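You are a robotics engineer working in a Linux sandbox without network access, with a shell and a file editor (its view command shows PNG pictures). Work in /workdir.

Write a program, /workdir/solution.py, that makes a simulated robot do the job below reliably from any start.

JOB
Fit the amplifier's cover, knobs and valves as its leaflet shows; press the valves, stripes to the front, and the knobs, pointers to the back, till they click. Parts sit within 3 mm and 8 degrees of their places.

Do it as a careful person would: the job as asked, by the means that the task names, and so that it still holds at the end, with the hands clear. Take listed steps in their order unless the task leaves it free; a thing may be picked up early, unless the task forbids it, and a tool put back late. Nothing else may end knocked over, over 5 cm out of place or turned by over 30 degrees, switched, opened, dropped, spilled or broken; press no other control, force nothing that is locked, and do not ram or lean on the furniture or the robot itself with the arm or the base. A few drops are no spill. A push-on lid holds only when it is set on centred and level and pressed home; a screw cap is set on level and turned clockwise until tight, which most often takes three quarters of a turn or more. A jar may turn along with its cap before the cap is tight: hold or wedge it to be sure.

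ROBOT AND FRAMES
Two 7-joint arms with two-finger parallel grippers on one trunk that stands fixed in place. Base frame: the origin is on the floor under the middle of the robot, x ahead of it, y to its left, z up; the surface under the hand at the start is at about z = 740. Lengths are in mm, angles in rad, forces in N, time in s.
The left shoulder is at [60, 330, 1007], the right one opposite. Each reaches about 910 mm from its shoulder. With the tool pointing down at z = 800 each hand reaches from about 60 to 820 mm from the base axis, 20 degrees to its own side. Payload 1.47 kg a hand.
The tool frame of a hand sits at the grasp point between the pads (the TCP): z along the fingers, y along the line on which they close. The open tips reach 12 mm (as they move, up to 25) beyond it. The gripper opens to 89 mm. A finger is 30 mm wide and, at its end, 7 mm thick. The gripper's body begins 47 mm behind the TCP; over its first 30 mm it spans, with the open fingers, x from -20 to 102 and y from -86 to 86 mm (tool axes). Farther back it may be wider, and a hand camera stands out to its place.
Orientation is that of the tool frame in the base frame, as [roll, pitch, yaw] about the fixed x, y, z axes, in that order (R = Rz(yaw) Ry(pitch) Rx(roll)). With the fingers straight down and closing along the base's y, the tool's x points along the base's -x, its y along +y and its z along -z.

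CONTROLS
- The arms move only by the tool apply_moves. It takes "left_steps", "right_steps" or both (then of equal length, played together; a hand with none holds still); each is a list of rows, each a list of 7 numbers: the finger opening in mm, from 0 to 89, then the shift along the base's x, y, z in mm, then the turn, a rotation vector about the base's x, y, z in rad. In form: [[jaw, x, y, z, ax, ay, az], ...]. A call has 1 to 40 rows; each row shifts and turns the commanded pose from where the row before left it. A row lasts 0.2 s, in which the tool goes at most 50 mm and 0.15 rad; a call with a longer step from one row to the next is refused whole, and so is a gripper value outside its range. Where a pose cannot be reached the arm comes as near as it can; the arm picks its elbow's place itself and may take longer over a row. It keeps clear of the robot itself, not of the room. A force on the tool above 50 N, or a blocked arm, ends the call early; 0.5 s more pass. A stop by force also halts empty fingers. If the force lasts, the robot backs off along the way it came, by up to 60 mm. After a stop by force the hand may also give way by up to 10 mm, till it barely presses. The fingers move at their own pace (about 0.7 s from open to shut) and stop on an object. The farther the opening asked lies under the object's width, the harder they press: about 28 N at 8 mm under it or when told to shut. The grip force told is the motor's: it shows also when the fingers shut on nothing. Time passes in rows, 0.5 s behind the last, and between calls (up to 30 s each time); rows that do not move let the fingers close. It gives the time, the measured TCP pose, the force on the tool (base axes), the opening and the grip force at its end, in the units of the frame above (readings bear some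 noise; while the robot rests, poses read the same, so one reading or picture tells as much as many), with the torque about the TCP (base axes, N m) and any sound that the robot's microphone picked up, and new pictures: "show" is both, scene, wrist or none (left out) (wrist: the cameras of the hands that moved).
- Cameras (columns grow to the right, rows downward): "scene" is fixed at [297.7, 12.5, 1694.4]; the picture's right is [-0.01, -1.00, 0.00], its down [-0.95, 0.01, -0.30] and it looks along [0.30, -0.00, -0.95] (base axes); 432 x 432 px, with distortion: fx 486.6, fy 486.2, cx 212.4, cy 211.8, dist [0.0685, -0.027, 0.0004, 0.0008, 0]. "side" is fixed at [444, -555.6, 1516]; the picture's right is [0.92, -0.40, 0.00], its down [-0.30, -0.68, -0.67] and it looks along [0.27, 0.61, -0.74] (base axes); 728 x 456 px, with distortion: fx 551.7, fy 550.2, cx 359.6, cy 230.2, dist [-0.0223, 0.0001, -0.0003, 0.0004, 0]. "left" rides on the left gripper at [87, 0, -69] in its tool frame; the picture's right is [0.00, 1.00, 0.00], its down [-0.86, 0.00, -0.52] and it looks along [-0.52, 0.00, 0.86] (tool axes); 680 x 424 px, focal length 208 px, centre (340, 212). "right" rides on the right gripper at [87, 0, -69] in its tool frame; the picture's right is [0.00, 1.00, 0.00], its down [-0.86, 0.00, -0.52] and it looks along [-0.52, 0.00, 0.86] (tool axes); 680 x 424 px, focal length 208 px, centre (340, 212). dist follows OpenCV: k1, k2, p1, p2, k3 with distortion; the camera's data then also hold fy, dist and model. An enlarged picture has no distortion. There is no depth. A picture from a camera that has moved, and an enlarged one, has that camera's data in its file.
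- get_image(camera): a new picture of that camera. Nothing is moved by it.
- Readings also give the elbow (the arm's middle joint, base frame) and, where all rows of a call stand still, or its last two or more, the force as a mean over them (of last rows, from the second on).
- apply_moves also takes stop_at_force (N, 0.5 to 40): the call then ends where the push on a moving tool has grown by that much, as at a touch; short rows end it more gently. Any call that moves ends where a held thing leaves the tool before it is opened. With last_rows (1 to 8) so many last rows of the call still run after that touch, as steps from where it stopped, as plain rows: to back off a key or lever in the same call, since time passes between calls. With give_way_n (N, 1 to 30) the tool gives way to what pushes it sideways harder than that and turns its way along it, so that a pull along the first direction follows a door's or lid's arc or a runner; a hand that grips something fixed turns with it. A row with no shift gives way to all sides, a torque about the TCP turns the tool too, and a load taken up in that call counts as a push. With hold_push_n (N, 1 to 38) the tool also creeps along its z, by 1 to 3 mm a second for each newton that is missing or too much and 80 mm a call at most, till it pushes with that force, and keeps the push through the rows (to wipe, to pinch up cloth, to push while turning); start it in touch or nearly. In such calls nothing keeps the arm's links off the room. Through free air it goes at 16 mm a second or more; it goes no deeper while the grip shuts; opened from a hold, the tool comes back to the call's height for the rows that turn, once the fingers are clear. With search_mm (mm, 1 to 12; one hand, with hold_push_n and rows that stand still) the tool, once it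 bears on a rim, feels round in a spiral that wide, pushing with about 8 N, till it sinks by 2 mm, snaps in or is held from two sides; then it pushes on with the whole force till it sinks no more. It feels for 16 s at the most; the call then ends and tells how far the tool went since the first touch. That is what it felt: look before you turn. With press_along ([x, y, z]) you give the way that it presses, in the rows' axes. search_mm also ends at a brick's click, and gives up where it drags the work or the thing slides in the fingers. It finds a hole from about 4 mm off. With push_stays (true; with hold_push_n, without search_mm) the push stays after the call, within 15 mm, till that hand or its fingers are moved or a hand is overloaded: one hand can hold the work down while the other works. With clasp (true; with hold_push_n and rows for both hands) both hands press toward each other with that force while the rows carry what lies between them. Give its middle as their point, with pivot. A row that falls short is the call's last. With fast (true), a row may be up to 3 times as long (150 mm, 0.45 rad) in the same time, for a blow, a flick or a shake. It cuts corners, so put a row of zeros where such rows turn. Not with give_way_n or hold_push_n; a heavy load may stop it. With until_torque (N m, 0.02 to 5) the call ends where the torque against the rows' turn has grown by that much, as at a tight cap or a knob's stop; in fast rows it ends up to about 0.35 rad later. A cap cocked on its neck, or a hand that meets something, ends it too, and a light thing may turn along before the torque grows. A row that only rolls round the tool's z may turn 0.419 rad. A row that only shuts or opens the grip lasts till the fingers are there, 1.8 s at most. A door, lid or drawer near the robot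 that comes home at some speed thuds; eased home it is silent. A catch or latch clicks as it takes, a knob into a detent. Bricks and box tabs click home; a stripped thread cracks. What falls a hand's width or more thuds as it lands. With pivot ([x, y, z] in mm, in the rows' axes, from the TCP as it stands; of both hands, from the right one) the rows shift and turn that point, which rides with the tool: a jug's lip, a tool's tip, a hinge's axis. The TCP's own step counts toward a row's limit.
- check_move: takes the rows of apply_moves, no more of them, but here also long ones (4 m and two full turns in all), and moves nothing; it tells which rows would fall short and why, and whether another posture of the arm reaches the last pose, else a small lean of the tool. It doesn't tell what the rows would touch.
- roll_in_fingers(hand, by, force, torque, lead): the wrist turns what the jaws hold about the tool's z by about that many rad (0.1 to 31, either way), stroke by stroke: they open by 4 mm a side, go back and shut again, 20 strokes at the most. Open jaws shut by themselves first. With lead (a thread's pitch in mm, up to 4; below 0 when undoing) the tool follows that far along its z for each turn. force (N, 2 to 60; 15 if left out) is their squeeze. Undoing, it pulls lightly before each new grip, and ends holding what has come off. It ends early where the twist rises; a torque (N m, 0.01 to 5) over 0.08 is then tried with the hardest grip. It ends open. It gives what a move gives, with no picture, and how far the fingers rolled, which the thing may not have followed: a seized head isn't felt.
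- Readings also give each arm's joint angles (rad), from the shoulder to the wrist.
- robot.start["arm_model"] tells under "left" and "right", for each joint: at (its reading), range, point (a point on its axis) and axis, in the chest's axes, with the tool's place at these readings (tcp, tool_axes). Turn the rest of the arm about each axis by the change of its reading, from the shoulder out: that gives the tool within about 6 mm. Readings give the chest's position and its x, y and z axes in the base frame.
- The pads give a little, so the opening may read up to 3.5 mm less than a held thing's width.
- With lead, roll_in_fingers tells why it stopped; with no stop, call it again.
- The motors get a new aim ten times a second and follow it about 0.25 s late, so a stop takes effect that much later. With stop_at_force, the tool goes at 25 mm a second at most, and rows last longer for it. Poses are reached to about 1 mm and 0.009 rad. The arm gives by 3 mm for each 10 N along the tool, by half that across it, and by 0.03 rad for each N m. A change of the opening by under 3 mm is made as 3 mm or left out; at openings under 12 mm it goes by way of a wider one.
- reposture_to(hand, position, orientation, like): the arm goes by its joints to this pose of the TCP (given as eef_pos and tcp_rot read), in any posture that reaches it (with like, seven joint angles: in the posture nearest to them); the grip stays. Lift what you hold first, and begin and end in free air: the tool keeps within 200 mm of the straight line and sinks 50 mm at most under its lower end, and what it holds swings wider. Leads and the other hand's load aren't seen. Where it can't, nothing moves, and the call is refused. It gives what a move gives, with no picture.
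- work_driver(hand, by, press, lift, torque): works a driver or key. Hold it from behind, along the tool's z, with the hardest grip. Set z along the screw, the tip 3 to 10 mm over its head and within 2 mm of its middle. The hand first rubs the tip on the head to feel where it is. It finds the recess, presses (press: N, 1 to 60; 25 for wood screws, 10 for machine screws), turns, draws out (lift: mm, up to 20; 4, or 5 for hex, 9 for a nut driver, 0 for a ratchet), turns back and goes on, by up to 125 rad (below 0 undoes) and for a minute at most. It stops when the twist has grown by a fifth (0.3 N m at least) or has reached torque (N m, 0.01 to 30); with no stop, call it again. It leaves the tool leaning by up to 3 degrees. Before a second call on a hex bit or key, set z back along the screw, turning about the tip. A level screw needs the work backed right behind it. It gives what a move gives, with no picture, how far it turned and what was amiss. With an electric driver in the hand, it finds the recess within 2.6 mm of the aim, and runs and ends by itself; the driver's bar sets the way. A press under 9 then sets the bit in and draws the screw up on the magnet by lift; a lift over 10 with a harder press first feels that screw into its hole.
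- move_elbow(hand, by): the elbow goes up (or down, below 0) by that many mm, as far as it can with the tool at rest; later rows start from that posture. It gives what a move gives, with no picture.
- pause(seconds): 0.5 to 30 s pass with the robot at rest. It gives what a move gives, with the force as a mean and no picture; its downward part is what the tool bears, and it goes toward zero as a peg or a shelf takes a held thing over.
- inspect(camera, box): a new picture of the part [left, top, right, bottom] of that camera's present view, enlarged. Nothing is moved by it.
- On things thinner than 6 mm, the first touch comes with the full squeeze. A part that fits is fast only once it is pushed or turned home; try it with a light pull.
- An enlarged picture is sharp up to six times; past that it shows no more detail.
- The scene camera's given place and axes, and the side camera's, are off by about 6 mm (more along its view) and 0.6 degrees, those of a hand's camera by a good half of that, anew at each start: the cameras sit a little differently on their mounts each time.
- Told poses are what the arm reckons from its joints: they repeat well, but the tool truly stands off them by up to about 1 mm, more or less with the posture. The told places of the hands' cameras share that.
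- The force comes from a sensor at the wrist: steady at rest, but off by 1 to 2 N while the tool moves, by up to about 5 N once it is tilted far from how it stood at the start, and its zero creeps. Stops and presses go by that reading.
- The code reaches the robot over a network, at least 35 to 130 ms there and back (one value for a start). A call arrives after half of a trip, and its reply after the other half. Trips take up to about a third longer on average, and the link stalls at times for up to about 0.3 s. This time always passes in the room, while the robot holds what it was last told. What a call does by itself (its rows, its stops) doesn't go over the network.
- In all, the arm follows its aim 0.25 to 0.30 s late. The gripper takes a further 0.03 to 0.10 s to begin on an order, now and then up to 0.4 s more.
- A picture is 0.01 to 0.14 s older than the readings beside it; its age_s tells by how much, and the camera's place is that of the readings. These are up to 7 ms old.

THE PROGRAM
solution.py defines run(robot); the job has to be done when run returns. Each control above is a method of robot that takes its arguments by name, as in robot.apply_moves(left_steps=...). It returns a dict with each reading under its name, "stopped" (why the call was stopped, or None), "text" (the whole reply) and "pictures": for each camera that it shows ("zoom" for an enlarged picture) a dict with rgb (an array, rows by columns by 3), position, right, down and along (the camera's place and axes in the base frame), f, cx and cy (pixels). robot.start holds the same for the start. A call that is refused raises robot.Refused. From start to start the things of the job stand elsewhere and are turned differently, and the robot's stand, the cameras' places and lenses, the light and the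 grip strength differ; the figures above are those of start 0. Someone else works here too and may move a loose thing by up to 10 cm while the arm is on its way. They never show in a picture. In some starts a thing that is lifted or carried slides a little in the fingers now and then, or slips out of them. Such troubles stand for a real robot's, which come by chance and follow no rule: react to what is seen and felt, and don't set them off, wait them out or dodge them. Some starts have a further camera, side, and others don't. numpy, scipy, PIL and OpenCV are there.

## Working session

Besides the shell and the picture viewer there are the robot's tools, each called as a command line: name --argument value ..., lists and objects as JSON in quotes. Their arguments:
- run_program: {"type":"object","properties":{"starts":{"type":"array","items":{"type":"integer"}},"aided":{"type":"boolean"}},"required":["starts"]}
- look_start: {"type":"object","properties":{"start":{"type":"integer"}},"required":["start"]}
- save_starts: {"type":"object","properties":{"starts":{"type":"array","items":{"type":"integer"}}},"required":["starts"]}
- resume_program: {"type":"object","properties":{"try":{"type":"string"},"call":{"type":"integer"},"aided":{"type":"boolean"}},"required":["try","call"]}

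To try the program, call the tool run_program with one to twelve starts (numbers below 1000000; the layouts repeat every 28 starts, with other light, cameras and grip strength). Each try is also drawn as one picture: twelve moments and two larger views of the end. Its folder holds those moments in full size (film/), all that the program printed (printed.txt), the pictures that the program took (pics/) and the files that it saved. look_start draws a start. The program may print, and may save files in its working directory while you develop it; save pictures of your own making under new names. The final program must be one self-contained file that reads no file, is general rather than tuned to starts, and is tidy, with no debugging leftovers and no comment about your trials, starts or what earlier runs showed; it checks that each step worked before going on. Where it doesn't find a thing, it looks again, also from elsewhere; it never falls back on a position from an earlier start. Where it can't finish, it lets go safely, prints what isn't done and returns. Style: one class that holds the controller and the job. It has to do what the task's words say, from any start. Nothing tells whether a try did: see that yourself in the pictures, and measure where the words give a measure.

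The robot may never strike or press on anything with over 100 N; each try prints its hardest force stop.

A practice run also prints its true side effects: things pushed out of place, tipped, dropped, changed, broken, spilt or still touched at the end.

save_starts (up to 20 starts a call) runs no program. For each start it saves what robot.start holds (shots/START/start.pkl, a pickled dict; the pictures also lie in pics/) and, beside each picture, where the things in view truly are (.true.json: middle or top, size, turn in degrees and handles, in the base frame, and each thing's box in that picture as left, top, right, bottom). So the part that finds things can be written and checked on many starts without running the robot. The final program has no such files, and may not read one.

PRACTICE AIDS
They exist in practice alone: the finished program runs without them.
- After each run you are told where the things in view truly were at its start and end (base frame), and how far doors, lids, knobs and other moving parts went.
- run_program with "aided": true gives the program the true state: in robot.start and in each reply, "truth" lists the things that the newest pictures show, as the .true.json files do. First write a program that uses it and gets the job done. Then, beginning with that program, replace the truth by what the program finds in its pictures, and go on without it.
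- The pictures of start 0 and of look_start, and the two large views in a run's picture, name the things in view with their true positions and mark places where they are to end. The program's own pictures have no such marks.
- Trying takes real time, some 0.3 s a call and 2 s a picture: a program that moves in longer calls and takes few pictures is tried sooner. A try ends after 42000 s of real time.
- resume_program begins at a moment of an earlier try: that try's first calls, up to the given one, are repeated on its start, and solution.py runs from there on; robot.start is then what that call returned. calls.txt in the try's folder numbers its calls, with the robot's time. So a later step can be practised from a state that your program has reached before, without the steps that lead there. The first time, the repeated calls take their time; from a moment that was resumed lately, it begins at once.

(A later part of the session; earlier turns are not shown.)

```bash
cd /workdir && sed -n 40,70p src/1_arm.py && cat src/3_see.py
```

```text
        pivot = upright(*tool[:3, 3] if pivot is None else pivot)
        bearing = self.bearing(hand, tool[:3, 3])
        lean = pose_of(turn=0.5 * DEG * np.array([np.sin(bearing), -np.cos(bearing), 0]))
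        for _ in range(120):
            outwards = tool[:2, 2] @ (np.cos(bearing), np.sin(bearing))
            if self.posture(hand, tool)[0] >= 10 or outwards > np.sin(MOST_LEAN):
                break
            tool = pivot @ lean @ inverse(pivot) @ tool
        return tool

    def lean_and_winding(self, hand, tool, near):
        """A tool's orientation as a lean and the winding of the hanging pose that was leant."""
        axis = np.cross([0, 0, -1], tool[:3, 2])
        lean = axis * np.arccos(np.clip(-tool[2, 2], -1, 1)) / max(length(axis), 1e-9)
        heading = yaw_of(pose_of(turn=-lean) @ tool @ TOOL_DOWN)
        return np.r_[lean, near + wrapped(heading - self.bearing(hand, tool[:3, 3]) - near)]

    def send(self, hand, steps, **options):
        """Plays steps, and tells whether all of them ran."""
        rows = [[float(value) for value in (self.jaw[hand], *step)] for step in steps]
        for first in range(0, len(rows), 40):
            options[hand + "_steps"] = rows[first:first + 40]
            self.reading = self.robot.apply_moves(**options)
            self.clicked |= "snap" in str(self.reading.get("heard"))
            if self.reading["stopped"]:
                self.aim[hand] = self.tool(hand)
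                return False
        return True

    def follow(self, hand, poses, pace=35.0, **options):
        """Leads the tool through poses and tells whether it arrived.
    # ---------------------------------------------------------------- what things look like

    def outline(self, kind, eye, toppled=False):
        """A thing's edges in its own frame, as an eye at a place in that frame sees them."""
        if kind == AMPLIFIER:
            return self.amplifier_outline(eye)
        shape = KINDS[kind]
        if kind == "cover":
            in_hand = self.held is not None and self.held.kind == kind
            return box_outline(eye, np.array([*shape.half, shape.height / 2]), in_hand or toppled)
        if kind == "knob":
            return knob_outline(eye)
        return valve_outline(eye, shape, toppled)

    @staticmethod
    def mark_outline(kind, eye):
        """The edges of a knob's pointer or a valve's stripe, if it faces the eye."""
        if kind == "knob" and eye[2] > 40:
            return bar((0, 0.9, 17.7), (0, 10.3, 17.7), (1.1, 0, 0), LIGHT, 7)
        if "valve" in kind:
            front = -KINDS[kind].base - 0.15
            if front - eye[1] > 0.4 * length(eye[:2]):
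                return bar((0, front, 16.4), (0, front, 1), (1.95, 0, 0), LIGHT, 7)
        return np.zeros((0, 10))

    def amplifier_outline(self, eye):
        edges = []
        for x in (-85, 85):
            edges.append(stroke((x, -64, CHEEK), (x, 64, CHEEK), (x / 14, 0, 0), DARK, 8))
        for seat in self.seats:
            centre = seat.pose[:3, 3]
            if seat.kind == "knob":
                edges.append(bar(centre + (0, 22.5, 0), centre + (0, 15.5, 0), (1.4, 0, 0), DARK, 3))
            if seat.filled:
                edges.append(carry_edges(seat.pose, self.outline(seat.kind, eye - centre))[::2])
            elif "valve" in seat.kind:
                base = KINDS[seat.kind].base
                edges += [ring(centre - UP / 2, base + 1.9, LIGHT, 24), ring(centre, 3.7, DARK, 12)]
                edges += [ring(pin, 1.15, DARK, 4) for pin in ring(centre, 0.62 * base, 0, 8)[:, :3]]
        return np.vstack(edges)

    # ---------------------------------------------------------------- pictures

    @staticmethod
    def view_of(picture):
        pose = np.eye(4)
        pose[:3] = np.array([picture[key] for key in ("right", "down", "along", "position")]).T
        colours = picture["rgb"].astype(np.float32)
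        return Record(pose=pose, focal=picture["f"], centre=np.array([picture["cx"], picture["cy"]]),
                      shade=0.7 * colours[..., 1] + 0.3 * colours[..., 2], slopes={},
                      size=np.array(colours.shape[1::-1]), gripper=[])

    @staticmethod
    def project(view, points):
        local = (points - view.pose[:3, 3]) @ view.pose[:3, :3]
        return view.centre + view.focal * local[..., :2] / np.maximum(local[..., 2:], 1)

    def enlarge(self, camera, low, high):
        reply = self.robot.inspect(camera=camera, box=[int(value) for value in (*low, *high)])
        return self.view_of(reply["pictures"]["zoom"])

    def look(self, hand, point, radius):
        """A hand camera's enlarged view of what lies within a radius of a point."""
        tool, whole = self.tool(hand), self.view_of(self.robot.start["pictures"][hand])
        whole.pose = tool @ self.mounts[hand]
        axes = whole.pose[:3, :2].T
        corners = self.project(whole, point + radius * np.vstack([axes, -axes]))
        view = self.enlarge(hand, np.clip(corners.min(0), 0, whole.size - 40),
                            np.clip(corners.max(0), 40, whole.size))
        view.pose, view.opening = whole.pose, self.opening(hand)
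        view.gripper = [block(tool @ upright(x.mean(), y.mean()), (np.ptp(x) / 2, np.ptp(y) / 2),
                              z[1], bottom=z[0])
                        for x, y, z in self.gripper_boxes(view.opening)[:-3]]
        return view

    def look_from_above(self):
        """The scene camera's enlarged views, joined into one that looks straight down."""
        whole = self.view_of(self.robot.start["pictures"]["scene"])
        spans = [np.arange(middle - SURVEYED, middle + SURVEYED, CELL) for middle in MIDDLE]
        ground = np.stack(np.meshgrid(*spans, TABLE, indexing="ij"), -1)[:, :, 0]
        shade, weight = 0.0, 1e-6
        for corner in itertools.product((0, 0.31, 0.62), repeat=2):
            tile = self.enlarge("scene", whole.size * corner, whole.size * np.add(corner, 0.38))
            pixels = self.project(tile, ground)
            share = self.sample(np.outer(*map(np.hanning, tile.shade.shape)), pixels)
            shade, weight = shade + share * self.sample(tile.shade, pixels), weight + share
        eye = whole.pose[:3, 3]
        return Record(pose=upright(*eye + self.scene_error, -TURN / 4) @ TOOL_DOWN,
                      focal=(eye[2] - TABLE) / CELL, centre=(eye - ground[0, 0])[1::-1] / CELL,
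                      shade=(shade / weight).astype(np.float32), slopes={}, gripper=[])

    @staticmethod
    def slopes(view, blur):
        """The picture's gradient at about this blur, as the share by which an edge darkens it."""
        blur = 2 ** (round(2 * np.log2(max(blur, 0.7))) / 2)
        if blur not in view.slopes:
            shade = cv2.GaussianBlur(view.shade, (0, 0), blur)
            level = cv2.GaussianBlur(view.shade, (0, 0), 4 * blur + 6) + 15
            view.slopes[blur] = np.dstack(np.gradient(shade)[::-1]) * (2.5 * blur / level)[..., None]
        return view.slopes[blur]

    @staticmethod
    def sample(image, pixels):
        return cv2.remap(image, pixels.astype(np.float32), None, cv2.INTER_LINEAR)

    # ---------------------------------------------------------------- matching models

    def edges_seen(self, view, kind, pose, screens=(), body=True, mark=False):
        """A thing's edges in the base frame, less those behind screens or in line with the gripper."""
        eye = view.pose[:3, 3]
        own_eye = carry(inverse(pose), eye)
        edges = [self.outline(kind, own_eye, fallen(pose))] if body else []
        edges += [self.mark_outline(kind, own_eye)] if mark else []
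        edges = carry_edges(pose, np.vstack(edges))
        for solid in screens:
            edges = edges[~hides(solid, eye, edges[:, :3])]
        for solid in view.gripper:
            beyond = edges[:, :3] + (edges[:, :3] - eye) * (kind != "cover")
            edges = edges[~hides(solid, eye, beyond)]
        if body and self.held and self.held.kind == kind:
            edges[:, 9] = EITHER
        return edges

    def inward_normals(self, view, edges):
        pixels = self.project(view, edges[:, :3])
        along = self.project(view, edges[:, :3] + 0.01 * edges[:, 3:6]) - pixels
        inward = self.project(view, edges[:, :3] + 0.01 * edges[:, 6:9]) - pixels
        normals = along[:, ::-1] * (-1, 1) / (length(along)[:, None] + 1e-12)
        return normals * np.sign((normals * inward).sum(1))[:, None]

    @staticmethod
    def scale(view, pose):
        """Pixels to the millimetre at a pose."""
        return view.focal / max(20.0, (pose[:3, 3] - view.pose[:3, 3]) @ view.pose[:3, 2])

    def scan(self, view, edges, shifts, blur):
        """How well the edges lie on the picture's, from -1 to 1, after each of these shifts."""
        if len(edges) < 6:
            return np.full(len(shifts), -1.0)
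        pixels = self.project(view, edges[:, :3] + shifts[:, None])
        slopes = self.sample(self.slopes(view, blur), pixels)
        agree = ((slopes * self.inward_normals(view, edges)).sum(-1) / (length(slopes) + 0.02)) ** 3
        tones = edges[:, 9]
        return np.where(tones == EITHER, 1.3 * np.abs(agree) - 0.3, tones * agree).mean(1)

    def trace(self, view, edges, reach):
        """For each model edge, the nearest fitting edge of the picture within `reach` pixels."""
        pixels, normals = self.project(view, edges[:, :3]), self.inward_normals(view, edges)
        offsets = np.linspace(-reach, reach, 41)
        stretch = edges[:, 3:6] * length(edges[:, 6:9])[:, None]
        lines = [self.project(view, edges[:, None, :3] + share * stretch[:, None])
                 + offsets[:, None] * normals[:, None] for share in np.linspace(-0.08, 0.08, 5)]
        slopes = np.mean([self.sample(self.slopes(view, reach / 5), line) for line in lines], 0)
        across = (slopes * normals[:, None]).sum(-1)
        across = np.where(edges[:, 9:] == EITHER, np.abs(across), edges[:, 9:] * across)
        across = cv2.GaussianBlur(across, (0, 1), 10 / reach)
        peaks = (across > np.roll(across, 1, 1)) & (across >= np.roll(across, -1, 1))
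        peaks &= (across > 0.03) & (across > 0.8 * length(slopes))
        peaks[:, [0, -1]] = False
        merit = peaks * np.sqrt(np.abs(across)) * np.exp(-(offsets / reach) ** 2)
        return Record(pixels=pixels, normals=normals, offsets=offsets[merit.argmax(1)],
                      found=peaks.any(1))

    def fit(self, view, kind, pose, slack, reach, pivot=None, screens=(), body=True, mark=False):
        """Moves a model onto the picture's edges from up to `reach` mm away.

        `slack` tells how far it is likely to be off along and about the pivot's axes. Gives the
        pose and the share of the model's edges that the picture bears out.
        """
        pivot = pose if pivot is None else pivot
        start, slack = inverse(pivot) @ pose, np.array(slack) * (1, 1, 1, DEG, DEG, DEG)
        scale = self.scale(view, pose)
        finest = max(2.0, 0.9 * scale)
        change = np.zeros(6)

        def posed(amounts):
            return pivot @ pose_of(*np.split(amounts * slack, 2)) @ start

        for span in [*np.geomspace(max(reach * scale, finest), finest, 6), finest]:
            own = self.amplifier_solids(pose) if kind == AMPLIFIER else []
            edges = self.edges_seen(view, kind, pose, [*screens, *own], body, mark)
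            edges = coarser_than(0.55 * span / scale, edges)
            if len(edges) < 12:
                return Record(pose=pose, quality=0.0)
            traced = self.trace(view, edges, span)
            points = carry(inverse(pose), edges[:, :3])
            targets = traced.pixels + traced.offsets[:, None] * traced.normals
            for leeway in (span, span / 2, span / 4):
                trials = [posed(change + nudge) for nudge in np.vstack([np.zeros(6), 1e-3 * np.eye(6)])]
                moved = self.project(view, np.array([carry(trial, points) for trial in trials]))
                misses = ((moved - targets) * traced.normals).sum(-1)
                effect = (misses[1:] - misses[0]) / 1e-3
                weights = traced.found / (1 + (misses[0] / leeway) ** 2) ** 2 / (finest / 3) ** 2
                change -= np.linalg.solve(effect * weights @ effect.T + np.eye(6),
                                          effect * weights @ misses[0] + change)
            pose = posed(change)
        borne_out = traced.found & (np.abs(misses[0]) < 0.45 * finest)
        return Record(pose=pose, quality=borne_out.sum() / max(len(edges), 36))

    def fit_resting(self, view, kind, pose, reach, screens=()):
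        """Like fit, for a thing that keeps the height and the tilt of the given pose."""
        eye, middle = view.pose[:3, 3], middle_of(kind, pose)
        depth = length(eye - pose[:3, 3]) / 180 if kind == AMPLIFIER else 1
        turns = (0, 0, 8) if kind in (AMPLIFIER, "cover") or lying(pose) else (0.4, 0.4, 0)
        match = self.fit(view, kind, pose, (8, 8, depth, *turns), reach, upright(*middle), screens)
        ray = middle_of(kind, match.pose) - eye
        moved = upright(*eye + ray * (middle - eye)[2] / ray[2], step_between(pose, match.pose)[5])
        return Record(pose=moved @ upright(*-middle) @ pose, quality=match.quality)

    def rests(self, kind):
        """The poses that a thing may rest in, with its middle above the base's origin."""
        if kind == AMPLIFIER:
            return [upright(z=TABLE)]
        poses = [pose_of((0, 0, TABLE + height), (0, tilt * DEG, 0)) @ upright(yaw=roll * DEG)
                 for tilt, roll, height in KINDS[kind].rests[:None if kind in self.dropped else 1]]
        return [upright(*-middle_of(kind, pose)[:2]) @ pose for pose in poses]

    def guesses(self, view, kind, rest, centre, radius, step):
        """Shifts and turns that bring a rest onto a picture near a place, the most likely first."""
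        round_one = (TURN, 12) if lying(rest) else (DEG, 1)
        period, size = {AMPLIFIER: (TURN, 55), "cover": (np.pi, 22)}.get(kind, round_one)
        distance = length(view.pose[:3, 3] - (*centre[:2], rest[2, 3]))
        tiles = int(np.ceil(radius / (distance * step / 25)))
        half = radius / tiles
        shifts = grid(*[np.arange(-half, half, step) + step / 2] * 2, [0])
        guesses = []
        for tile in grid(*[np.linspace(half - radius, radius - half, tiles)] * 2):
            for yaw in np.arange(0, period, step / size):
                guess = upright(*centre[:2] + tile, 0, yaw)
                edges = coarser_than(1.5 * step, self.edges_seen(view, kind, guess @ rest))
                scores = self.scan(view, edges[::len(edges) // 50 + 1], shifts,
                                   0.45 * step * self.scale(view, guess @ rest))
                for _ in range(1 if period > DEG else 5):
                    best = shifts[scores.argmax()]
                    guesses.append((scores.max(), upright(*best) @ guess))
                    scores[length(shifts - best) < 3 * step] = -1
        return [guess for _, guess in sorted(guesses, key=lambda guess: -guess[0])]

    def seek(self, view, kind, centre, radius, screens=(), count=5, rests=None):
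        """The best matches of a thing within a radius of a place, the best first."""
        step = 4.0 if kind == AMPLIFIER else np.clip(radius / 14, 1, 3 if kind == "cover" else 2)
        poses = []
        for rest in rests or self.rests(kind)[:1]:
            chosen = []
            for guess in self.guesses(view, kind, rest, centre, radius, step):
                apart = [step_between(guess, other) for other in chosen]
                if all(length(way[:3]) > 3 * step or abs(way[5]) > 25 * DEG for way in apart):
                    chosen.append(guess)
                if len(chosen) == count:
                    break
            poses += [guess @ upright(yaw=yaw) @ rest
                      for yaw in (0, TURN / 4)[:1 + (kind == "cover")] for guess in chosen]
        matches = [self.fit_resting(view, kind, pose, 1.5 * step, screens) for pose in poses]
        return sorted(matches, key=lambda match: -match.quality)

    def mark_contrast(self, view, kind, pose, screens):
        """By what share a part's mark would be lighter than both its sides, were it at this pose."""
        edges = self.edges_seen(view, kind, pose, screens, body=False, mark=True)
        if len(edges) < 12:
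            return 0.0
        across = edges[:, None, :3] + np.array([0.55, -0.55])[:, None] * edges[:, None, 6:9]
        inside, outside = self.sample(view.shade, self.project(view, across)).T
        return np.percentile((inside - outside) / (inside + 10), 30)

    def openness(self, view, pose):
        """Above zero if a cover is as dark as its inside where this pose has its open end.

        Zero if that end doesn't face the eye.
        """
        shape, ray = KINDS["cover"], (pose - view.pose)[:3, 3]
        section = grid(*[np.linspace(4 - half, half - 4, 12) for half in shape.half], [0])
        ends = self.sample(view.shade, self.project(view, carry(pose, [section, section + shape.height * UP])))
        darkness = 0.53 - np.percentile(ends[0], 20) / (np.percentile(ends, 90) + 1)
        return darkness * max(0.0, ray @ pose[:3, 2] / length(ray) - 0.1)

    def find_mark(self, view, kind, pose, screens=(), within=180):
        """A round part's pose turned about its axis onto its mark; None if that isn't seen."""
        trials = [pose @ upright(yaw=yaw) for yaw in np.arange(-within, within, 3) * DEG]
        scores = [self.mark_contrast(view, kind, trial, screens) for trial in trials]
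        if max(scores) < 0.2:
            return None
        slack = (1, 1, 0, 0, 0, 8) if kind == "knob" else (0, 0, 0.5, 0, 0, 8)
        mark = self.fit(view, kind, trials[np.argmax(scores)], slack, 1.2, screens=screens,
                        body=False, mark=True)
        return pose @ upright(yaw=yaw_of(inverse(pose) @ mark.pose))
```

```bash
cd /workdir && cat src/4_find.py
```

```text
    # ---------------------------------------------------------------- finding things

    def open_seats(self, kind):
        return [seat for seat in self.seats if seat.kind == kind and not seat.filled]

    def loose(self, kind):
        return [part for part in self.parts if part.kind == kind]

    def missing(self, kind):
        return len(self.loose(kind)) < len(self.open_seats(kind))

    def survey(self):
        """Finds the amplifier and the loose parts afresh."""
        view = self.overview = self.look_from_above()
        self.first_overview = self.first_overview or view
        self.amplifier, self.parts = None, []
        if self.find_amplifier(view, MIDDLE, SURVEYED - 120):
            # The amplifier's size in the picture tells how far from it the camera really is.
            sized = self.fit(view, AMPLIFIER, self.amplifier, (8, 8, 15, 0, 0, 1), 5).pose
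            self.correct_survey((self.amplifier - sized)[:3, 3])
        self.take_stock(view, MIDDLE, SURVEYED - 40)
        self.map_clutter(view)

    def sweep(self, kind):
        """Looks over the table with the hands' cameras until nothing of a kind is missing."""
        darkened = self.darkened_places() if kind in self.dropped else []
        lookouts = [(place, 45) for place in darkened if self.vacant(place)][:5]
        lookouts += [(place, 170) for place in grid((660, 440), (400, 180, -40, -260), [TABLE])]
        for place, radius in lookouts:
            if self.missing(kind):
                hand = self.use_nearest(place)
                self.go_and_see(hand, place, np.pi, -radius / 3, 70 + radius)
                view = self.look(hand, place, 60 + radius)
                self.find_amplifier(view, place, 120)
                self.take_stock(view, place, radius)

    def find_amplifier(self, view, centre, radius):
        if self.amplifier is None:
            match = self.seek(view, AMPLIFIER, centre, radius, count=8)[0]
            self.amplifier = match.pose if match.quality > 0.42 else None
        return self.amplifier is not None

    def take_stock(self, view, centre, radius):
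        """Adds the parts that are still missing, as far as a view shows them."""
        if self.amplifier is None:
            return
        for kind in ("small valve", "rectifier valve", "large valve", "cover", "knob"):
            rests = self.rests(kind) if radius < 50 else None
            matches = self.seek(view, kind, centre, radius, (), 24, rests) if self.missing(kind) else []
            least = 0.5 if kind in self.dropped and view is self.overview else 0.35
            rated = [(self.credit(view, kind, match), match.pose) for match in matches]
            for credit, pose in sorted(rated, key=lambda rating: -rating[0]):
                if credit > least and self.missing(kind) and self.vacant(carry(pose, 14 * UP)):
                    self.parts.append(Record(kind=kind, pose=pose, examined=False))
            if "valve" in kind and len(self.loose(kind)) == 2 and kind not in self.dropped:
                self.note_holder(kind)

    def credit(self, view, kind, match):
        """How far a match is to be trusted. A knob shows its pointer, and the cover's top is plain."""
        place = match.pose[:3, 3]
        credit = match.quality - 0.12 * sum(length(place - decoy) < 15 for decoy in self.decoys)
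        if "valve" in kind or fallen(match.pose):
            return credit - 0.1
        if kind == "knob":
            contrasts = [self.mark_contrast(view, kind, match.pose @ upright(yaw=yaw), ())
                         for yaw in np.arange(0, 360, 6) * DEG]
            return credit + min(max(contrasts), 0.45) - 0.27
        top = carry(match.pose, grid(*[np.arange(-18, 19, 2)] * 2, [KINDS[kind].height]))
        slopes = self.sample(self.slopes(view, 1.4), self.project(view, top[None]))
        return credit - 2 * np.mean(length(slopes) > 0.06)

    def darkened_places(self):
        """Where something dark has come to lie since the first survey, the plainest first."""
        view = self.overview
        change = np.log((self.first_overview.shade + 20) / (view.shade + 20))
        change = cv2.GaussianBlur(change, (0, 0), 9) - cv2.GaussianBlur(change, (0, 0), 45)
        peaks = (change == cv2.dilate(change, np.ones((61, 61)))) & (change > 0.08)
        cells = np.argwhere(peaks)[np.argsort(-change[peaks])] - view.centre[::-1]
        eye = view.pose[:3, 3]
        return [eye + np.append(cell / view.focal, -1) * (eye[2] - TABLE - 14) for cell in cells]

    def vacant(self, point):
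        """Whether a further part can be at a point: within reach, and clear of all that is known."""
        nearest = min(length((point - arm.shoulder)[:2]) for arm in self.arms.values())
        clear = all(gap(solid, point) > 8 for solid in self.solids())
        return clear and nearest < REACH and point[0] > 200

    def note_holder(self, kind):
        """Two valves of a kind stand at the two ends of their holder."""
        one, other = (part.pose[:2, 3] for part in self.loose(kind))
        pose = upright(*(one + other) / 2, TABLE, np.arctan2(*(other - one)[::-1]))
        margin = KINDS[kind].base + 8
        if length(other - one) < 170:
            self.holders[kind] = block(pose, (length(other - one) / 2 + margin, margin), 16)

    def map_clutter(self, view):
        """Marks the ground where the picture is busy with things that aren't the job's."""
        busy = (length(self.slopes(view, 1.4)) > 0.09).astype(np.uint8)
        for solid in self.solids():
            pixels = self.project(view, corners_of(solid, 6))
            cv2.fillConvexPoly(busy, cv2.convexHull(pixels.astype(np.int32)), 0)
        disc = cv2.getStructuringElement(cv2.MORPH_ELLIPSE, (29, 29))
        busy = cv2.morphologyEx(cv2.morphologyEx(busy, cv2.MORPH_CLOSE, disc), cv2.MORPH_OPEN, disc)
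        inside, outside = (cv2.distanceTransform(mask, cv2.DIST_L2, 5) for mask in (busy, 1 - busy))
        view.clutter = CELL * np.clip(inside - outside, -500, 500)

    def go_and_see(self, hand, point, winding, aside, height):
        """Brings the empty hand above a point, `aside` from it on the camera's side."""
        floor = max(TABLE + height, self.clear_height(point, point))
        tool = self.hanging(hand, point, np.clip(winding, 40 * DEG, 320 * DEG)) @ upright(x=aside)
        tool = self.within_reach(hand, raised(tool, floor - self.lowest(tool, 89.0)), point)
        self.go_above(hand, tool, 89.0, floor)

    def calibrate(self, hand):
        """Finds how a hand's camera really sits.

        Half a turn of the wrist reverses the camera's errors, so the amplifier truly stands
        midway between two such sightings, and on the table.
        """
        middle, shoulder = carry(self.amplifier, DECK * UP), self.arms[hand].shoulder
        place = shoulder + (middle - shoulder) * min(1, 780 / length(middle - shoulder))
        now, surveyed, sightings = self.posture(hand, self.aim[hand])[1], self.amplifier, []
        for winding in sorted((90 * DEG, 270 * DEG), key=lambda winding: abs(winding - now)):
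            self.go_and_see(hand, place, winding, 0, 150)
            view = self.locate_amplifier(hand, middle, 125)
            sightings.append(self.fit(view, AMPLIFIER, self.amplifier, (5, 5, 5, 1, 1, 2), 4).pose)
        true, tool = stepped(sightings[0], step_between(*sightings) / 2), self.tool(hand)
        true[:3, 3] += tool[:3, 2] * (TABLE - true[2, 3]) / tool[2, 2]
        self.mounts[hand] = inverse(tool) @ true @ inverse(sightings[1]) @ view.pose
        self.amplifier = upright(*true[:3, 3], yaw_of(true))
        error = step_between(surveyed, self.amplifier)
        if not self.calibrated and length(error[:3]) < 40 and abs(error[5]) < 3 * DEG:
            self.correct_survey(error[:3])
        self.calibrated.add(hand)

    def correct_survey(self, shift):
        """Moves all that the scene camera found by as much as it turned out to be off."""
        self.scene_error = self.scene_error + shift
        self.overview.pose = upright(*shift) @ self.overview.pose
        for part in self.parts:
            part.pose = upright(*shift) @ part.pose
        for holder in self.holders.values():
            holder.frame = holder.frame @ upright(*-shift)

    def locate_amplifier(self, hand, point, radius):
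        """Measures where the amplifier stands, unless the load hides it. Gives the view."""
        view = self.look(hand, point, radius)
        if len(self.edges_seen(view, AMPLIFIER, self.amplifier, self.screens(hand))) < 36:
            return view
        match = self.fit_resting(view, AMPLIFIER, self.amplifier, 3, self.load_solids(hand))
        for reach in (35, 130):
            if match.quality < 0.5:
                middle = carry(self.amplifier, DECK * UP)
                wider = self.look(hand, middle, 100 + reach)
                other = self.seek(wider, AMPLIFIER, middle, reach, self.load_solids(hand), 6)[0]
                if other.quality > match.quality + 0.1:
                    view, match = wider, other
        if match.quality < 0.4:
            raise Mishap("the amplifier isn't where it was seen")
        self.amplifier = match.pose
        return view

    def load_solids(self, hand):
        if not self.held:
            return []
        return [self.solid_of(self.held.kind, self.tool(hand) @ self.held.pose)]

    def screens(self, hand, but=None):
        return self.solids(but) + self.load_solids(hand)

    def spot(self, hand, part, radius):
        """Measures a loose part with a hand's camera, and tells whether its turn was seen too."""
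        kind, screens, middle = part.kind, self.solids(part), middle_of(part.kind, part.pose)
        size = KINDS[kind].half[0] + KINDS[kind].stem * lying(part.pose)
        view, rest = self.look(hand, middle, 32 + radius + size), upright(*-middle[:2]) @ part.pose
        match = best_of([self.fit_resting(view, kind, part.pose, 2, screens),
                         *self.seek(view, kind, middle, radius, screens, rests=[rest])])
        if match.quality < 0.45:
            self.decoys.append(part.pose[:3, 3])
            raise Mishap(f"a {kind} isn't where it was seen")
        if kind == "cover":
            turn = wrapped(2 * step_between(rest, match.pose)[5]) / 2
            match.pose = upright(*middle_of(kind, match.pose)[:2], 0, turn) @ rest
        plain = kind == "cover" or fallen(rest)
        marked = match.pose if plain else self.find_mark(view, kind, match.pose, screens)
        part.pose = match.pose if marked is None else marked
        return marked is not None

    def find_rest(self, hand, part):
        """Looks from three sides at a part that may have fallen, to tell how it lies."""
        kind, screens, middle = part.kind, self.solids(part), middle_of(part.kind, part.pose)
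        views, matches = [], []
        for winding in (60 * DEG, 180 * DEG, 300 * DEG):
            self.go_and_see(hand, middle, winding, 0, 100)
            views.append(self.look(hand, middle, 75))
            matches += self.seek(views[-1], kind, middle, 24, screens, rests=self.rests(kind))[:8]
        match = best_of(self.cross_check(views, kind, match.pose, screens) for match in matches)
        if match.quality > 0.35:
            ends = match.pose, match.pose @ pose_of(KINDS[kind].height * UP, (np.pi, 0, 0))
            part.pose = max(ends[:1 + (kind == "cover")],
                            key=lambda end: sum(self.openness(view, end) for view in views))
            part.examined = fallen(part.pose)

    def cross_check(self, views, kind, pose, screens):
        """How well several views agree with one pose of a part."""
        fits = [self.fit(view, kind, pose, [0.5] * 6, 2, screens=screens) for view in views]
        merits = [fit.quality - 0.07 * length((fit.pose - pose)[:3, 3]) for fit in fits]
        return Record(pose=pose, quality=np.mean(merits))

    def examine(self, part):
        """Goes round a part until it is known exactly how it stands."""
        hand = self.use_nearest(part.pose[:3, 3])
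        if part.kind in self.dropped:
            self.find_rest(hand, part)
        windings = np.array([45, 315, 225, 135, 90, 180, 270]) * DEG
        if self.posture(hand, self.aim[hand])[1] > np.pi:
            windings = TURN - windings
        for winding in windings:
            if not part.examined:
                self.go_and_see(hand, part.pose[:3, 3], winding, KINDS[part.kind].vantage, 90)
                part.examined = self.spot(hand, part, 18)
        if not part.examined:
            self.decoys.append(part.pose[:3, 3])
            raise Mishap(f"no mark is to be seen on a {part.kind}")
```

```bash
cd /workdir && cat src/5_job.py
```

```text
    # ---------------------------------------------------------------- handling a part

    def approach(self, hand, part, grasp):
        """Brings the open fingers just above a part."""
        self.use(hand)
        tool, opening = part.pose @ grasp, self.width_of(part.kind, grasp) + TAKING_PLAY
        top = corners_of(self.solid_of(part.kind, part.pose))[:, 2].max()
        self.go_above(hand, tool, opening)
        self.feel_to(hand, raised(tool, top + 14 - self.lowest(tool, opening)))

    def grip(self, hand, part, grasp):
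        width = self.width_of(part.kind, grasp)
        if not self.feel_to(hand, part.pose @ grasp):
            raise Mishap(f"the hand met something beside a {part.kind}")
        self.settle(hand, part.pose @ grasp, 0.5)
        self.set_jaw(hand, 0)
        if not width - 4 < self.opening(hand) < width + 2.5:
            self.set_jaw(hand, width + TAKING_PLAY)
            raise Mishap(f"the fingers missed a {part.kind}")
        self.held = Record(kind=part.kind, pose=inverse(self.tool(hand)) @ part.pose,
                           home=part.pose)
        self.held.pose[1, 3] -= middle_of(part.kind, self.held.pose)[1]

    def take(self, hand, part, grasp):
        self.approach(hand, part, grasp)
        examined = part.pose
        self.spot(hand, part, 6)
        change = step_between(examined, part.pose)
        if length(change[:3]) > 4 or length(change[3:]) > 10 * DEG:
            raise Mishap(f"a {part.kind} has moved")
        self.grip(hand, part, grasp)
        self.parts = [other for other in self.parts if other is not part]
        self.rise(hand, 15, pace=4.0)

    def gauge(self, hand):
        """Measures how the part sits in the fingers; it may have slid, tipped or turned in them."""
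        if not self.holds(hand):
            raise Mishap("a part has slipped out of the fingers")
        held, tool = self.held, self.tool(hand)
        kind, shape, pose = held.kind, KINDS[held.kind], tool @ held.pose
        view = self.look(hand, carry(pose, shape.height / 3 * UP),
                         19 + shape.half[0] + shape.height / 4)
        pivot = upright(*carry(pose, shape.grip * UP), np.arctan2(-tool[0, 1], tool[1, 1]))
        tipping = np.add(shape.wobble, 0.3)
        match = self.fit(view, kind, pose, (1, 1, 0.3, *tipping, 0.5), 2, pivot)
        for start in self.likely_slides(view, kind, pose, pivot):
            slid = self.fit(view, kind, start, (0.4, 1, 3, *tipping, 0.5), 2, pivot)
            slid.quality += np.interp((pose - slid.pose)[2, 3], (1.5, 2, 4, 20), (-0.1, 0.03, 0, -0.1))
            match = best_of([match, slid])
        if match.quality < 0.35:
            raise Mishap(f"the {kind} isn't in the fingers as it should be")
        marked = None if kind == "cover" else self.find_mark(view, kind, match.pose, within=27)
        held.pose = inverse(tool) @ (match.pose if marked is None else marked)

    def likely_slides(self, view, kind, pose, pivot):
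        """The poses that fit best of those which a held part can have slid or tipped into."""
        slides = grid(np.arange(-3, 4), [0], np.arange(-24, 8, 0.5))
        doubt = np.abs(slides[:, 0]) / (10 + 3 * np.abs(slides[:, 2]))
        slides, sightings = slides @ pivot[:3, :3].T, []
        for tip in grid(*[np.unique(np.arange(-4, 5) * step) for step in KINDS[kind].wobble], [0]):
            tipped = pivot @ pose_of(turn=tip * DEG) @ inverse(pivot) @ pose
            scores = self.scan(view, self.edges_seen(view, kind, tipped), slides,
                               0.5 * self.scale(view, pose)) - doubt - length(tip) / 200
            sightings.append((scores.max(), upright(*slides[scores.argmax()]) @ tipped))
        return [pose for _, pose in sorted(sightings, key=lambda sighting: -sighting[0])[:5]]

    def holds(self, hand):
        """Whether a part that was taken is still in the fingers; if not, it may lie anyhow."""
        if self.held and self.reading["stopped"]:
            self.set_jaw(hand, 0)
        if self.held and self.opening(hand) < 12:
            if not fallen(self.held.home):
                self.dropped[self.held.kind] = self.held.home
            self.held = None
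        return self.held is not None

    def tool_at(self, seat):
        """The tool's pose at which the part that it holds is home in a seat."""
        return self.amplifier @ seat.pose @ inverse(self.held.pose)

    def press(self, hand, goal, stride, limit, firmly=False):
        """Pushes straight down towards a pose, until something clicks or the force is reached.

        `limit` gives the force that is allowed after a way made since the first touch.
        The arm gives sideways under load, so each step steers by both the pose and the force.
        """
        free, touch, self.clicked = self.force(hand), None, False
        for _ in range(60):
            load, height = self.force(hand) - free, self.tool(hand)[2, 3]
            if touch is None and load[2] > 1.8:
                touch = height
            if self.clicked or height < goal[2, 3] - 5 or load[2] > limit((touch or height) - height):
                break
            if not self.nudge(hand, upright(*load[:2] / 4) @ goal, -stride):
                break
        if firmly and not self.clicked and load[2] > 15:
            way = step_between(self.tool(hand), self.aim[hand])[:3]
            self.send(hand, [np.zeros(6)] * 14, hold_push_n=38, press_along=list(way / length(way)))
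        self.unload(hand, free)

    def unload(self, hand, free):
        """Takes the strain out of the arm without moving the tool."""
        self.follow(hand, [self.tool(hand)], pace=4.0)
        for _ in range(4):
            load = self.force(hand) - free
            if length(load) > 1.5:
                self.send(hand, [np.r_[0.3 * load, 0, 0, 0]])
        self.aim[hand] = self.tool(hand)

    def let_go(self, hand):
        self.set_jaw(hand, self.opening(hand) + LEAVING_PLAY)
        self.held = None
        self.rise(hand, 45)

    def lower(self, hand, goal, height):
        """Comes down to a height straight above a pose, or to just short of what it meets."""
        if not self.feel_to(hand, raised(goal, height), 4.0):
            self.rise(hand, 2)
        self.settle(hand, raised(goal, (self.tool(hand) - goal)[2, 3]), 0.15)

    def set_on(self, hand, goal, clicks):
        """Lowers the held part till it rests or clicks. Tells whether it has found its goal."""
        kind = self.held.kind
        self.lower(hand, goal, KINDS[kind].lead + 2.5)
        if not self.holds(hand):
            raise Mishap(f"the {kind} has slipped out of the fingers")
        if clicks:
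            self.press(hand, goal, 1.5, lambda way: 32 if way > 2.2 else 10)
            return self.clicked
        self.press(hand, goal, 3 if kind == "cover" else 1.5, lambda way: 6)
        return -4 < (self.tool(hand) - goal)[2, 3] < max(5, KINDS[kind].lead / 3)

    def line_up(self, hand, seat):
        """Brings the held part over its seat, measuring both from afar and from near by."""
        for _ in range(4):
            if length((self.tool_at(seat) - self.aim[hand])[:2, 3]) > 12:
                self.go_above(hand, self.tool_at(seat))
                self.gauge(hand)
                self.locate_amplifier(hand, carry(self.amplifier, DECK * UP), 110)
                continue
            self.feel_to(hand, raised(self.tool_at(seat), KINDS[seat.kind].lead + 35))
            self.gauge(hand)
            self.locate_amplifier(hand, carry(self.amplifier, seat.pose[:3, 3]), 70)
            if length((self.tool_at(seat) - self.aim[hand])[:2, 3]) < 12:
                return
        raise Mishap(f"the {seat.kind} can't be lined up with its seat")

    def insert(self, hand, seat):
        for aside in ASIDES:
            self.line_up(hand, seat)
            if self.set_on(hand, self.tool_at(seat) @ upright(*aside), "valve" in seat.kind):
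                return self.let_go(hand)
            self.rise(hand, 15, pace=3.0)
        raise Mishap(f"the {seat.kind} didn't go into its seat")

    def set_down(self, hand, pose):
        """Puts the held part down where it can stand, to be taken again."""
        self.go_above(hand, pose @ inverse(self.held.pose))
        with contextlib.suppress(Mishap):
            self.gauge(hand)
        if not self.holds(hand):
            raise Mishap("a part has slipped out of the fingers")
        for aside in ASIDES:
            if self.set_on(hand, pose @ inverse(self.held.pose) @ upright(*aside), clicks=False):
                break
        kind = self.held.kind
        if tilt_of(pose) > 5 * DEG:
            pose = upright(*middle_of(kind, pose)[:2]) @ self.rests(kind)[0]
        self.parts.append(Record(kind=kind, pose=pose, examined=False))
        self.let_go(hand)

    def seated_pose(self, hand, seat):
        """Measures a part in its seat. Its twist is None if the part or its mark isn't seen."""
        kind, home, screens = seat.kind, self.amplifier @ seat.pose, self.solids(seat)
        shape, slack = KINDS[kind], (0.7, 0.7, 2, 0.5, 0.5, 2 * (kind == "cover"))
        view = self.look(hand, carry(home, shape.height / 2 * UP), 35 + shape.half[0])
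        match = best_of(self.fit(view, kind, raised(home, height), slack, 2.5, screens=screens)
                        for height in np.arange(0, shape.lead / 3, 4))
        if match.quality < 0.4:
            return Record(pose=home, proud=0.0, twist=None)
        pose = match.pose
        marked = pose if kind == "cover" else self.find_mark(view, kind, pose, screens, 45)
        return Record(pose=pose, proud=(pose - home)[2, 3],
                      twist=None if marked is None else yaw_of(inverse(home) @ marked))

    def inspect_seat(self, hand, seat):
        """Like seated_pose, seen from where the hand is or else from the amplifier's front."""
        home = self.amplifier @ seat.pose
        front = yaw_of(home) + TURN / 4 - self.bearing(hand, home[:3, 3])
        seated = self.seated_pose(hand, seat)
        for winding in (front + np.array([0, 45, -45]) * DEG) % TURN:
            if seated.twist is None:
                self.go_and_see(hand, home[:3, 3], winding, KINDS[seat.kind].vantage, 90)
                self.locate_amplifier(hand, carry(self.amplifier, DECK * UP), 110)
                seated = self.seated_pose(hand, seat)
        return seated

    def true_up(self, seat):
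        """Turns a part in its seat until it points the right way. Tells what stays wrong."""
        seated = self.inspect_seat(self.working_hand, seat)
        for _ in range(3):
            if seated.twist is None or abs(seated.twist) < 3.5 * DEG:
                break
            home = self.amplifier @ seat.pose
            part = Record(kind=seat.kind, pose=home @ upright(yaw=seated.twist))
            plan = self.plan(part, home, seat)
            if not np.isfinite(plan.cost):
                break
            self.approach(plan.hand, part, plan.grasp)
            free = self.force(plan.hand)
            self.grip(plan.hand, part, plan.grasp)
            self.follow(plan.hand, [home @ inverse(part.pose) @ self.tool(plan.hand)])
            self.unload(plan.hand, free)
            self.let_go(plan.hand)
            seated = self.inspect_seat(plan.hand, seat)
        if seated.twist is None:
            return "couldn't be checked"
        if seated.proud > 3:
            return "stands proud"
        return "points the wrong way" if abs(seated.twist) > 7 * DEG else None

    def press_home(self, hand, seat):
        """Presses on a knob till it clicks, or lightly on a cover that has stuck short of home.

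        The rounded corner of the shut fingers bears on the middle of the part's top.
        """
        seated, clicks = self.seated_pose(hand, seat), seat.kind == "knob"
        if not clicks and seated.proud < 2:
            return True
        top = carry(seated.pose, (KINDS[seat.kind].height - seated.proud) * UP)
        self.set_jaw(hand, 0)
        corners = carry(self.aim[hand], [(x, 0, self.fingertip(0) - 4) for x in (-11, 11)])
        goal = upright(*top + 4 * UP - corners[corners[:, 2].argmin()]) @ self.aim[hand]
        for _ in range(3):
            self.lower(hand, goal, seated.proud + 3)
            self.press(hand, goal, 2.5, lambda way: 24 if clicks else 10, firmly=clicks)
            if self.clicked or not clicks:
                break
        self.rise(hand, 45)
        self.set_jaw(hand, 70)
        return self.clicked or not clicks

    # ---------------------------------------------------------------- the job

    def best_plan(self, part, goal, but):
        """The plan for a part; a cover may also go on turned by half a turn."""
        return cheapest(self.plan(Record(kind=part.kind, pose=part.pose @ upright(yaw=flip)), goal, but)
                        for flip in (0, np.pi)[:1 + (part.kind == "cover")])

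    def free_places(self, part):
        """A few handy places among the job's things where there is room to put a part down."""
        others = [other.pose for other in self.parts] + [self.amplifier]
        others += [inverse(holder.frame) for holder in self.holders.values()]
        ground = cv2.convexHull(np.array([pose[:2, 3] for pose in others], np.float32))
        places = grid(*[np.arange(middle - 400, middle + 400, 35) for middle in MIDDLE], [TABLE])
        room = np.min([gap(solid, places + 10 * UP) for solid in self.solids(part)], axis=0)
        room = np.minimum(room, -self.clutter_depth(places)) - KINDS[part.kind].height / 2
        places = [place for place in places[room > 25]
                  if cv2.pointPolygonTest(ground, tuple(place[:2]), True) > -25]
        places.sort(key=lambda place: length(place[:2] - (420, 0)))
        return places[:15:3] + [(*middle_of(part.kind, part.pose)[:2], TABLE)]

    def plan_stopover(self, part, goal):
        """The plan to the pose from which a second grasp brings a part to its goal best."""
        places = [part.pose[:3, 3]] if "valve" in part.kind else self.free_places(part)
        plans = [self.best_plan(part, upright(*place, yaw), part) for place in places for yaw in YAWS]
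        for plan in plans:
            if np.isfinite(plan.cost):
                plan.cost += self.best_plan(Record(kind=part.kind, pose=plan.goal), goal, part).cost
        return cheapest(plans)

    def plan_tipping(self, part, tilt, places, yaws):
        """The plan that puts a fallen part down with this tilt, its top towards one of the yaws."""
        kind, shape, plans = part.kind, KINDS[part.kind], []
        rolls = YAWS[::1 if shape.radius else 3]
        for roll in [np.arctan2(-part.pose[2, 1], -part.pose[2, 0])] if lying(part.pose) else rolls:
            depth = self.width_of(kind, upright(yaw=roll + TURN / 4))
            middle = (depth * np.sin(tilt) + shape.height * abs(np.cos(tilt))) / 2
            tipped = pose_of(middle * UP, (0, tilt, 0)) @ upright(z=-shape.height / 2, yaw=-roll)
            grasps = self.tipping_grasps(kind, roll, part.pose, upright(*places[0]) @ tipped)
            plans += [self.plan(part, upright(*place, yaw) @ tipped, part, grasps)
                      for place in places for yaw in yaws]
        return cheapest(plans)

    def plan_righting(self, part):
        """The next step towards standing a fallen part up.

        A valve goes back into its holder. Another part is tipped onto an edge from which it
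        settles on its next face. Where no hand can do that, the part is first laid elsewhere.
        """
        tilt, places = tilt_of(part.pose), self.free_places(part)
        if "valve" in part.kind:
            plan = self.plan_tipping(part, 0.0, [self.dropped[part.kind][:3, 3]], YAWS)
        else:
            plan = self.plan_tipping(part, tilt - 72 * DEG, places, YAWS)
        if np.isfinite(plan.cost):
            return plan
        return self.plan_tipping(part, tilt, places[:-1] or places, YAWS[5:8])

    def choose(self, kind):
        """The seat to fill next and its plan, leaving the other part of the kind a good one."""
        choices = [[(seat, self.best_plan(part, self.amplifier @ seat.pose, part))
                    for part, seat in zip(self.loose(kind), seats)]
                   for seats in itertools.permutations(self.open_seats(kind))]
        choice = min(choices, key=lambda choice: sum(min(plan.cost, 999) for _, plan in choice))
        return min(choice, key=lambda pair: pair[1].cost)

    def next_move(self, kind):
        """The plan for a part of a kind, with the seat that it fills or None for a stopover."""
        for part in self.loose(kind):
            if not part.examined:
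                self.examine(part)
            if fallen(part.pose):
                return None, self.plan_righting(part)
        seat, plan = self.choose(kind)
        if plan.cost > 40:
            stopover = self.plan_stopover(plan.part, plan.goal)
            if stopover.cost + 15 < plan.cost:
                return None, stopover
        return seat, plan

    def fit_one(self, kind):
        self.sweep(kind)
        if self.amplifier is None or not self.loose(kind):
            raise Mishap(f"no {kind if self.amplifier is not None else AMPLIFIER} is to be found")
        seat, plan = self.next_move(kind)
        if not np.isfinite(plan.cost):
            raise Mishap(f"no hand can bring a {kind} to its place")
        hand, plan.part.pose = plan.hand, plan.pose
        self.take(hand, plan.part, plan.grasp)
        if seat is None:
            return self.set_down(hand, plan.goal)
        self.insert(hand, seat)
        seat.filled, seat.fault = True, "hasn't clicked"
        if "valve" in kind or self.press_home(hand, seat):
            seat.fault = "couldn't be checked"
            seat.fault = self.true_up(seat)

    def clear_away(self):
        """Puts back what a hand still holds, and takes both hands out of the way."""
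        if self.held and self.holds(self.working_hand):
            self.set_down(self.working_hand, self.held.home)
        for hand in SIDES:
            self.park(hand)

    def attempt(self, *steps):
        """Does steps in their order, and tells whether they all worked."""
        try:
            for step in steps:
                step()
        except (Mishap, self.robot.Refused) as mishap:
            print(f"Interrupted: {mishap}.")
            return False
        return True

    def fit_all(self):
        for kind in KINDS:
            for _ in range(8):
                if self.open_seats(kind):
                    self.fit_one(kind)
            if self.open_seats(kind):
                raise Mishap(f"a {kind} doesn't come to stand where it can be taken")

    def run(self):
        for _ in range(PATIENCE):
            if self.attempt(self.clear_away, self.survey, self.fit_all):
                break
        for _ in range(3):
            if self.attempt(self.clear_away):
                break
        faults = [f"a {seat.kind} {seat.fault}" for seat in self.seats if seat.fault]
        print("Not done: " + "; ".join(faults) + "." if faults else "The amplifier is complete.")


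def run(robot):
    AmplifierFitter(robot).run()
```

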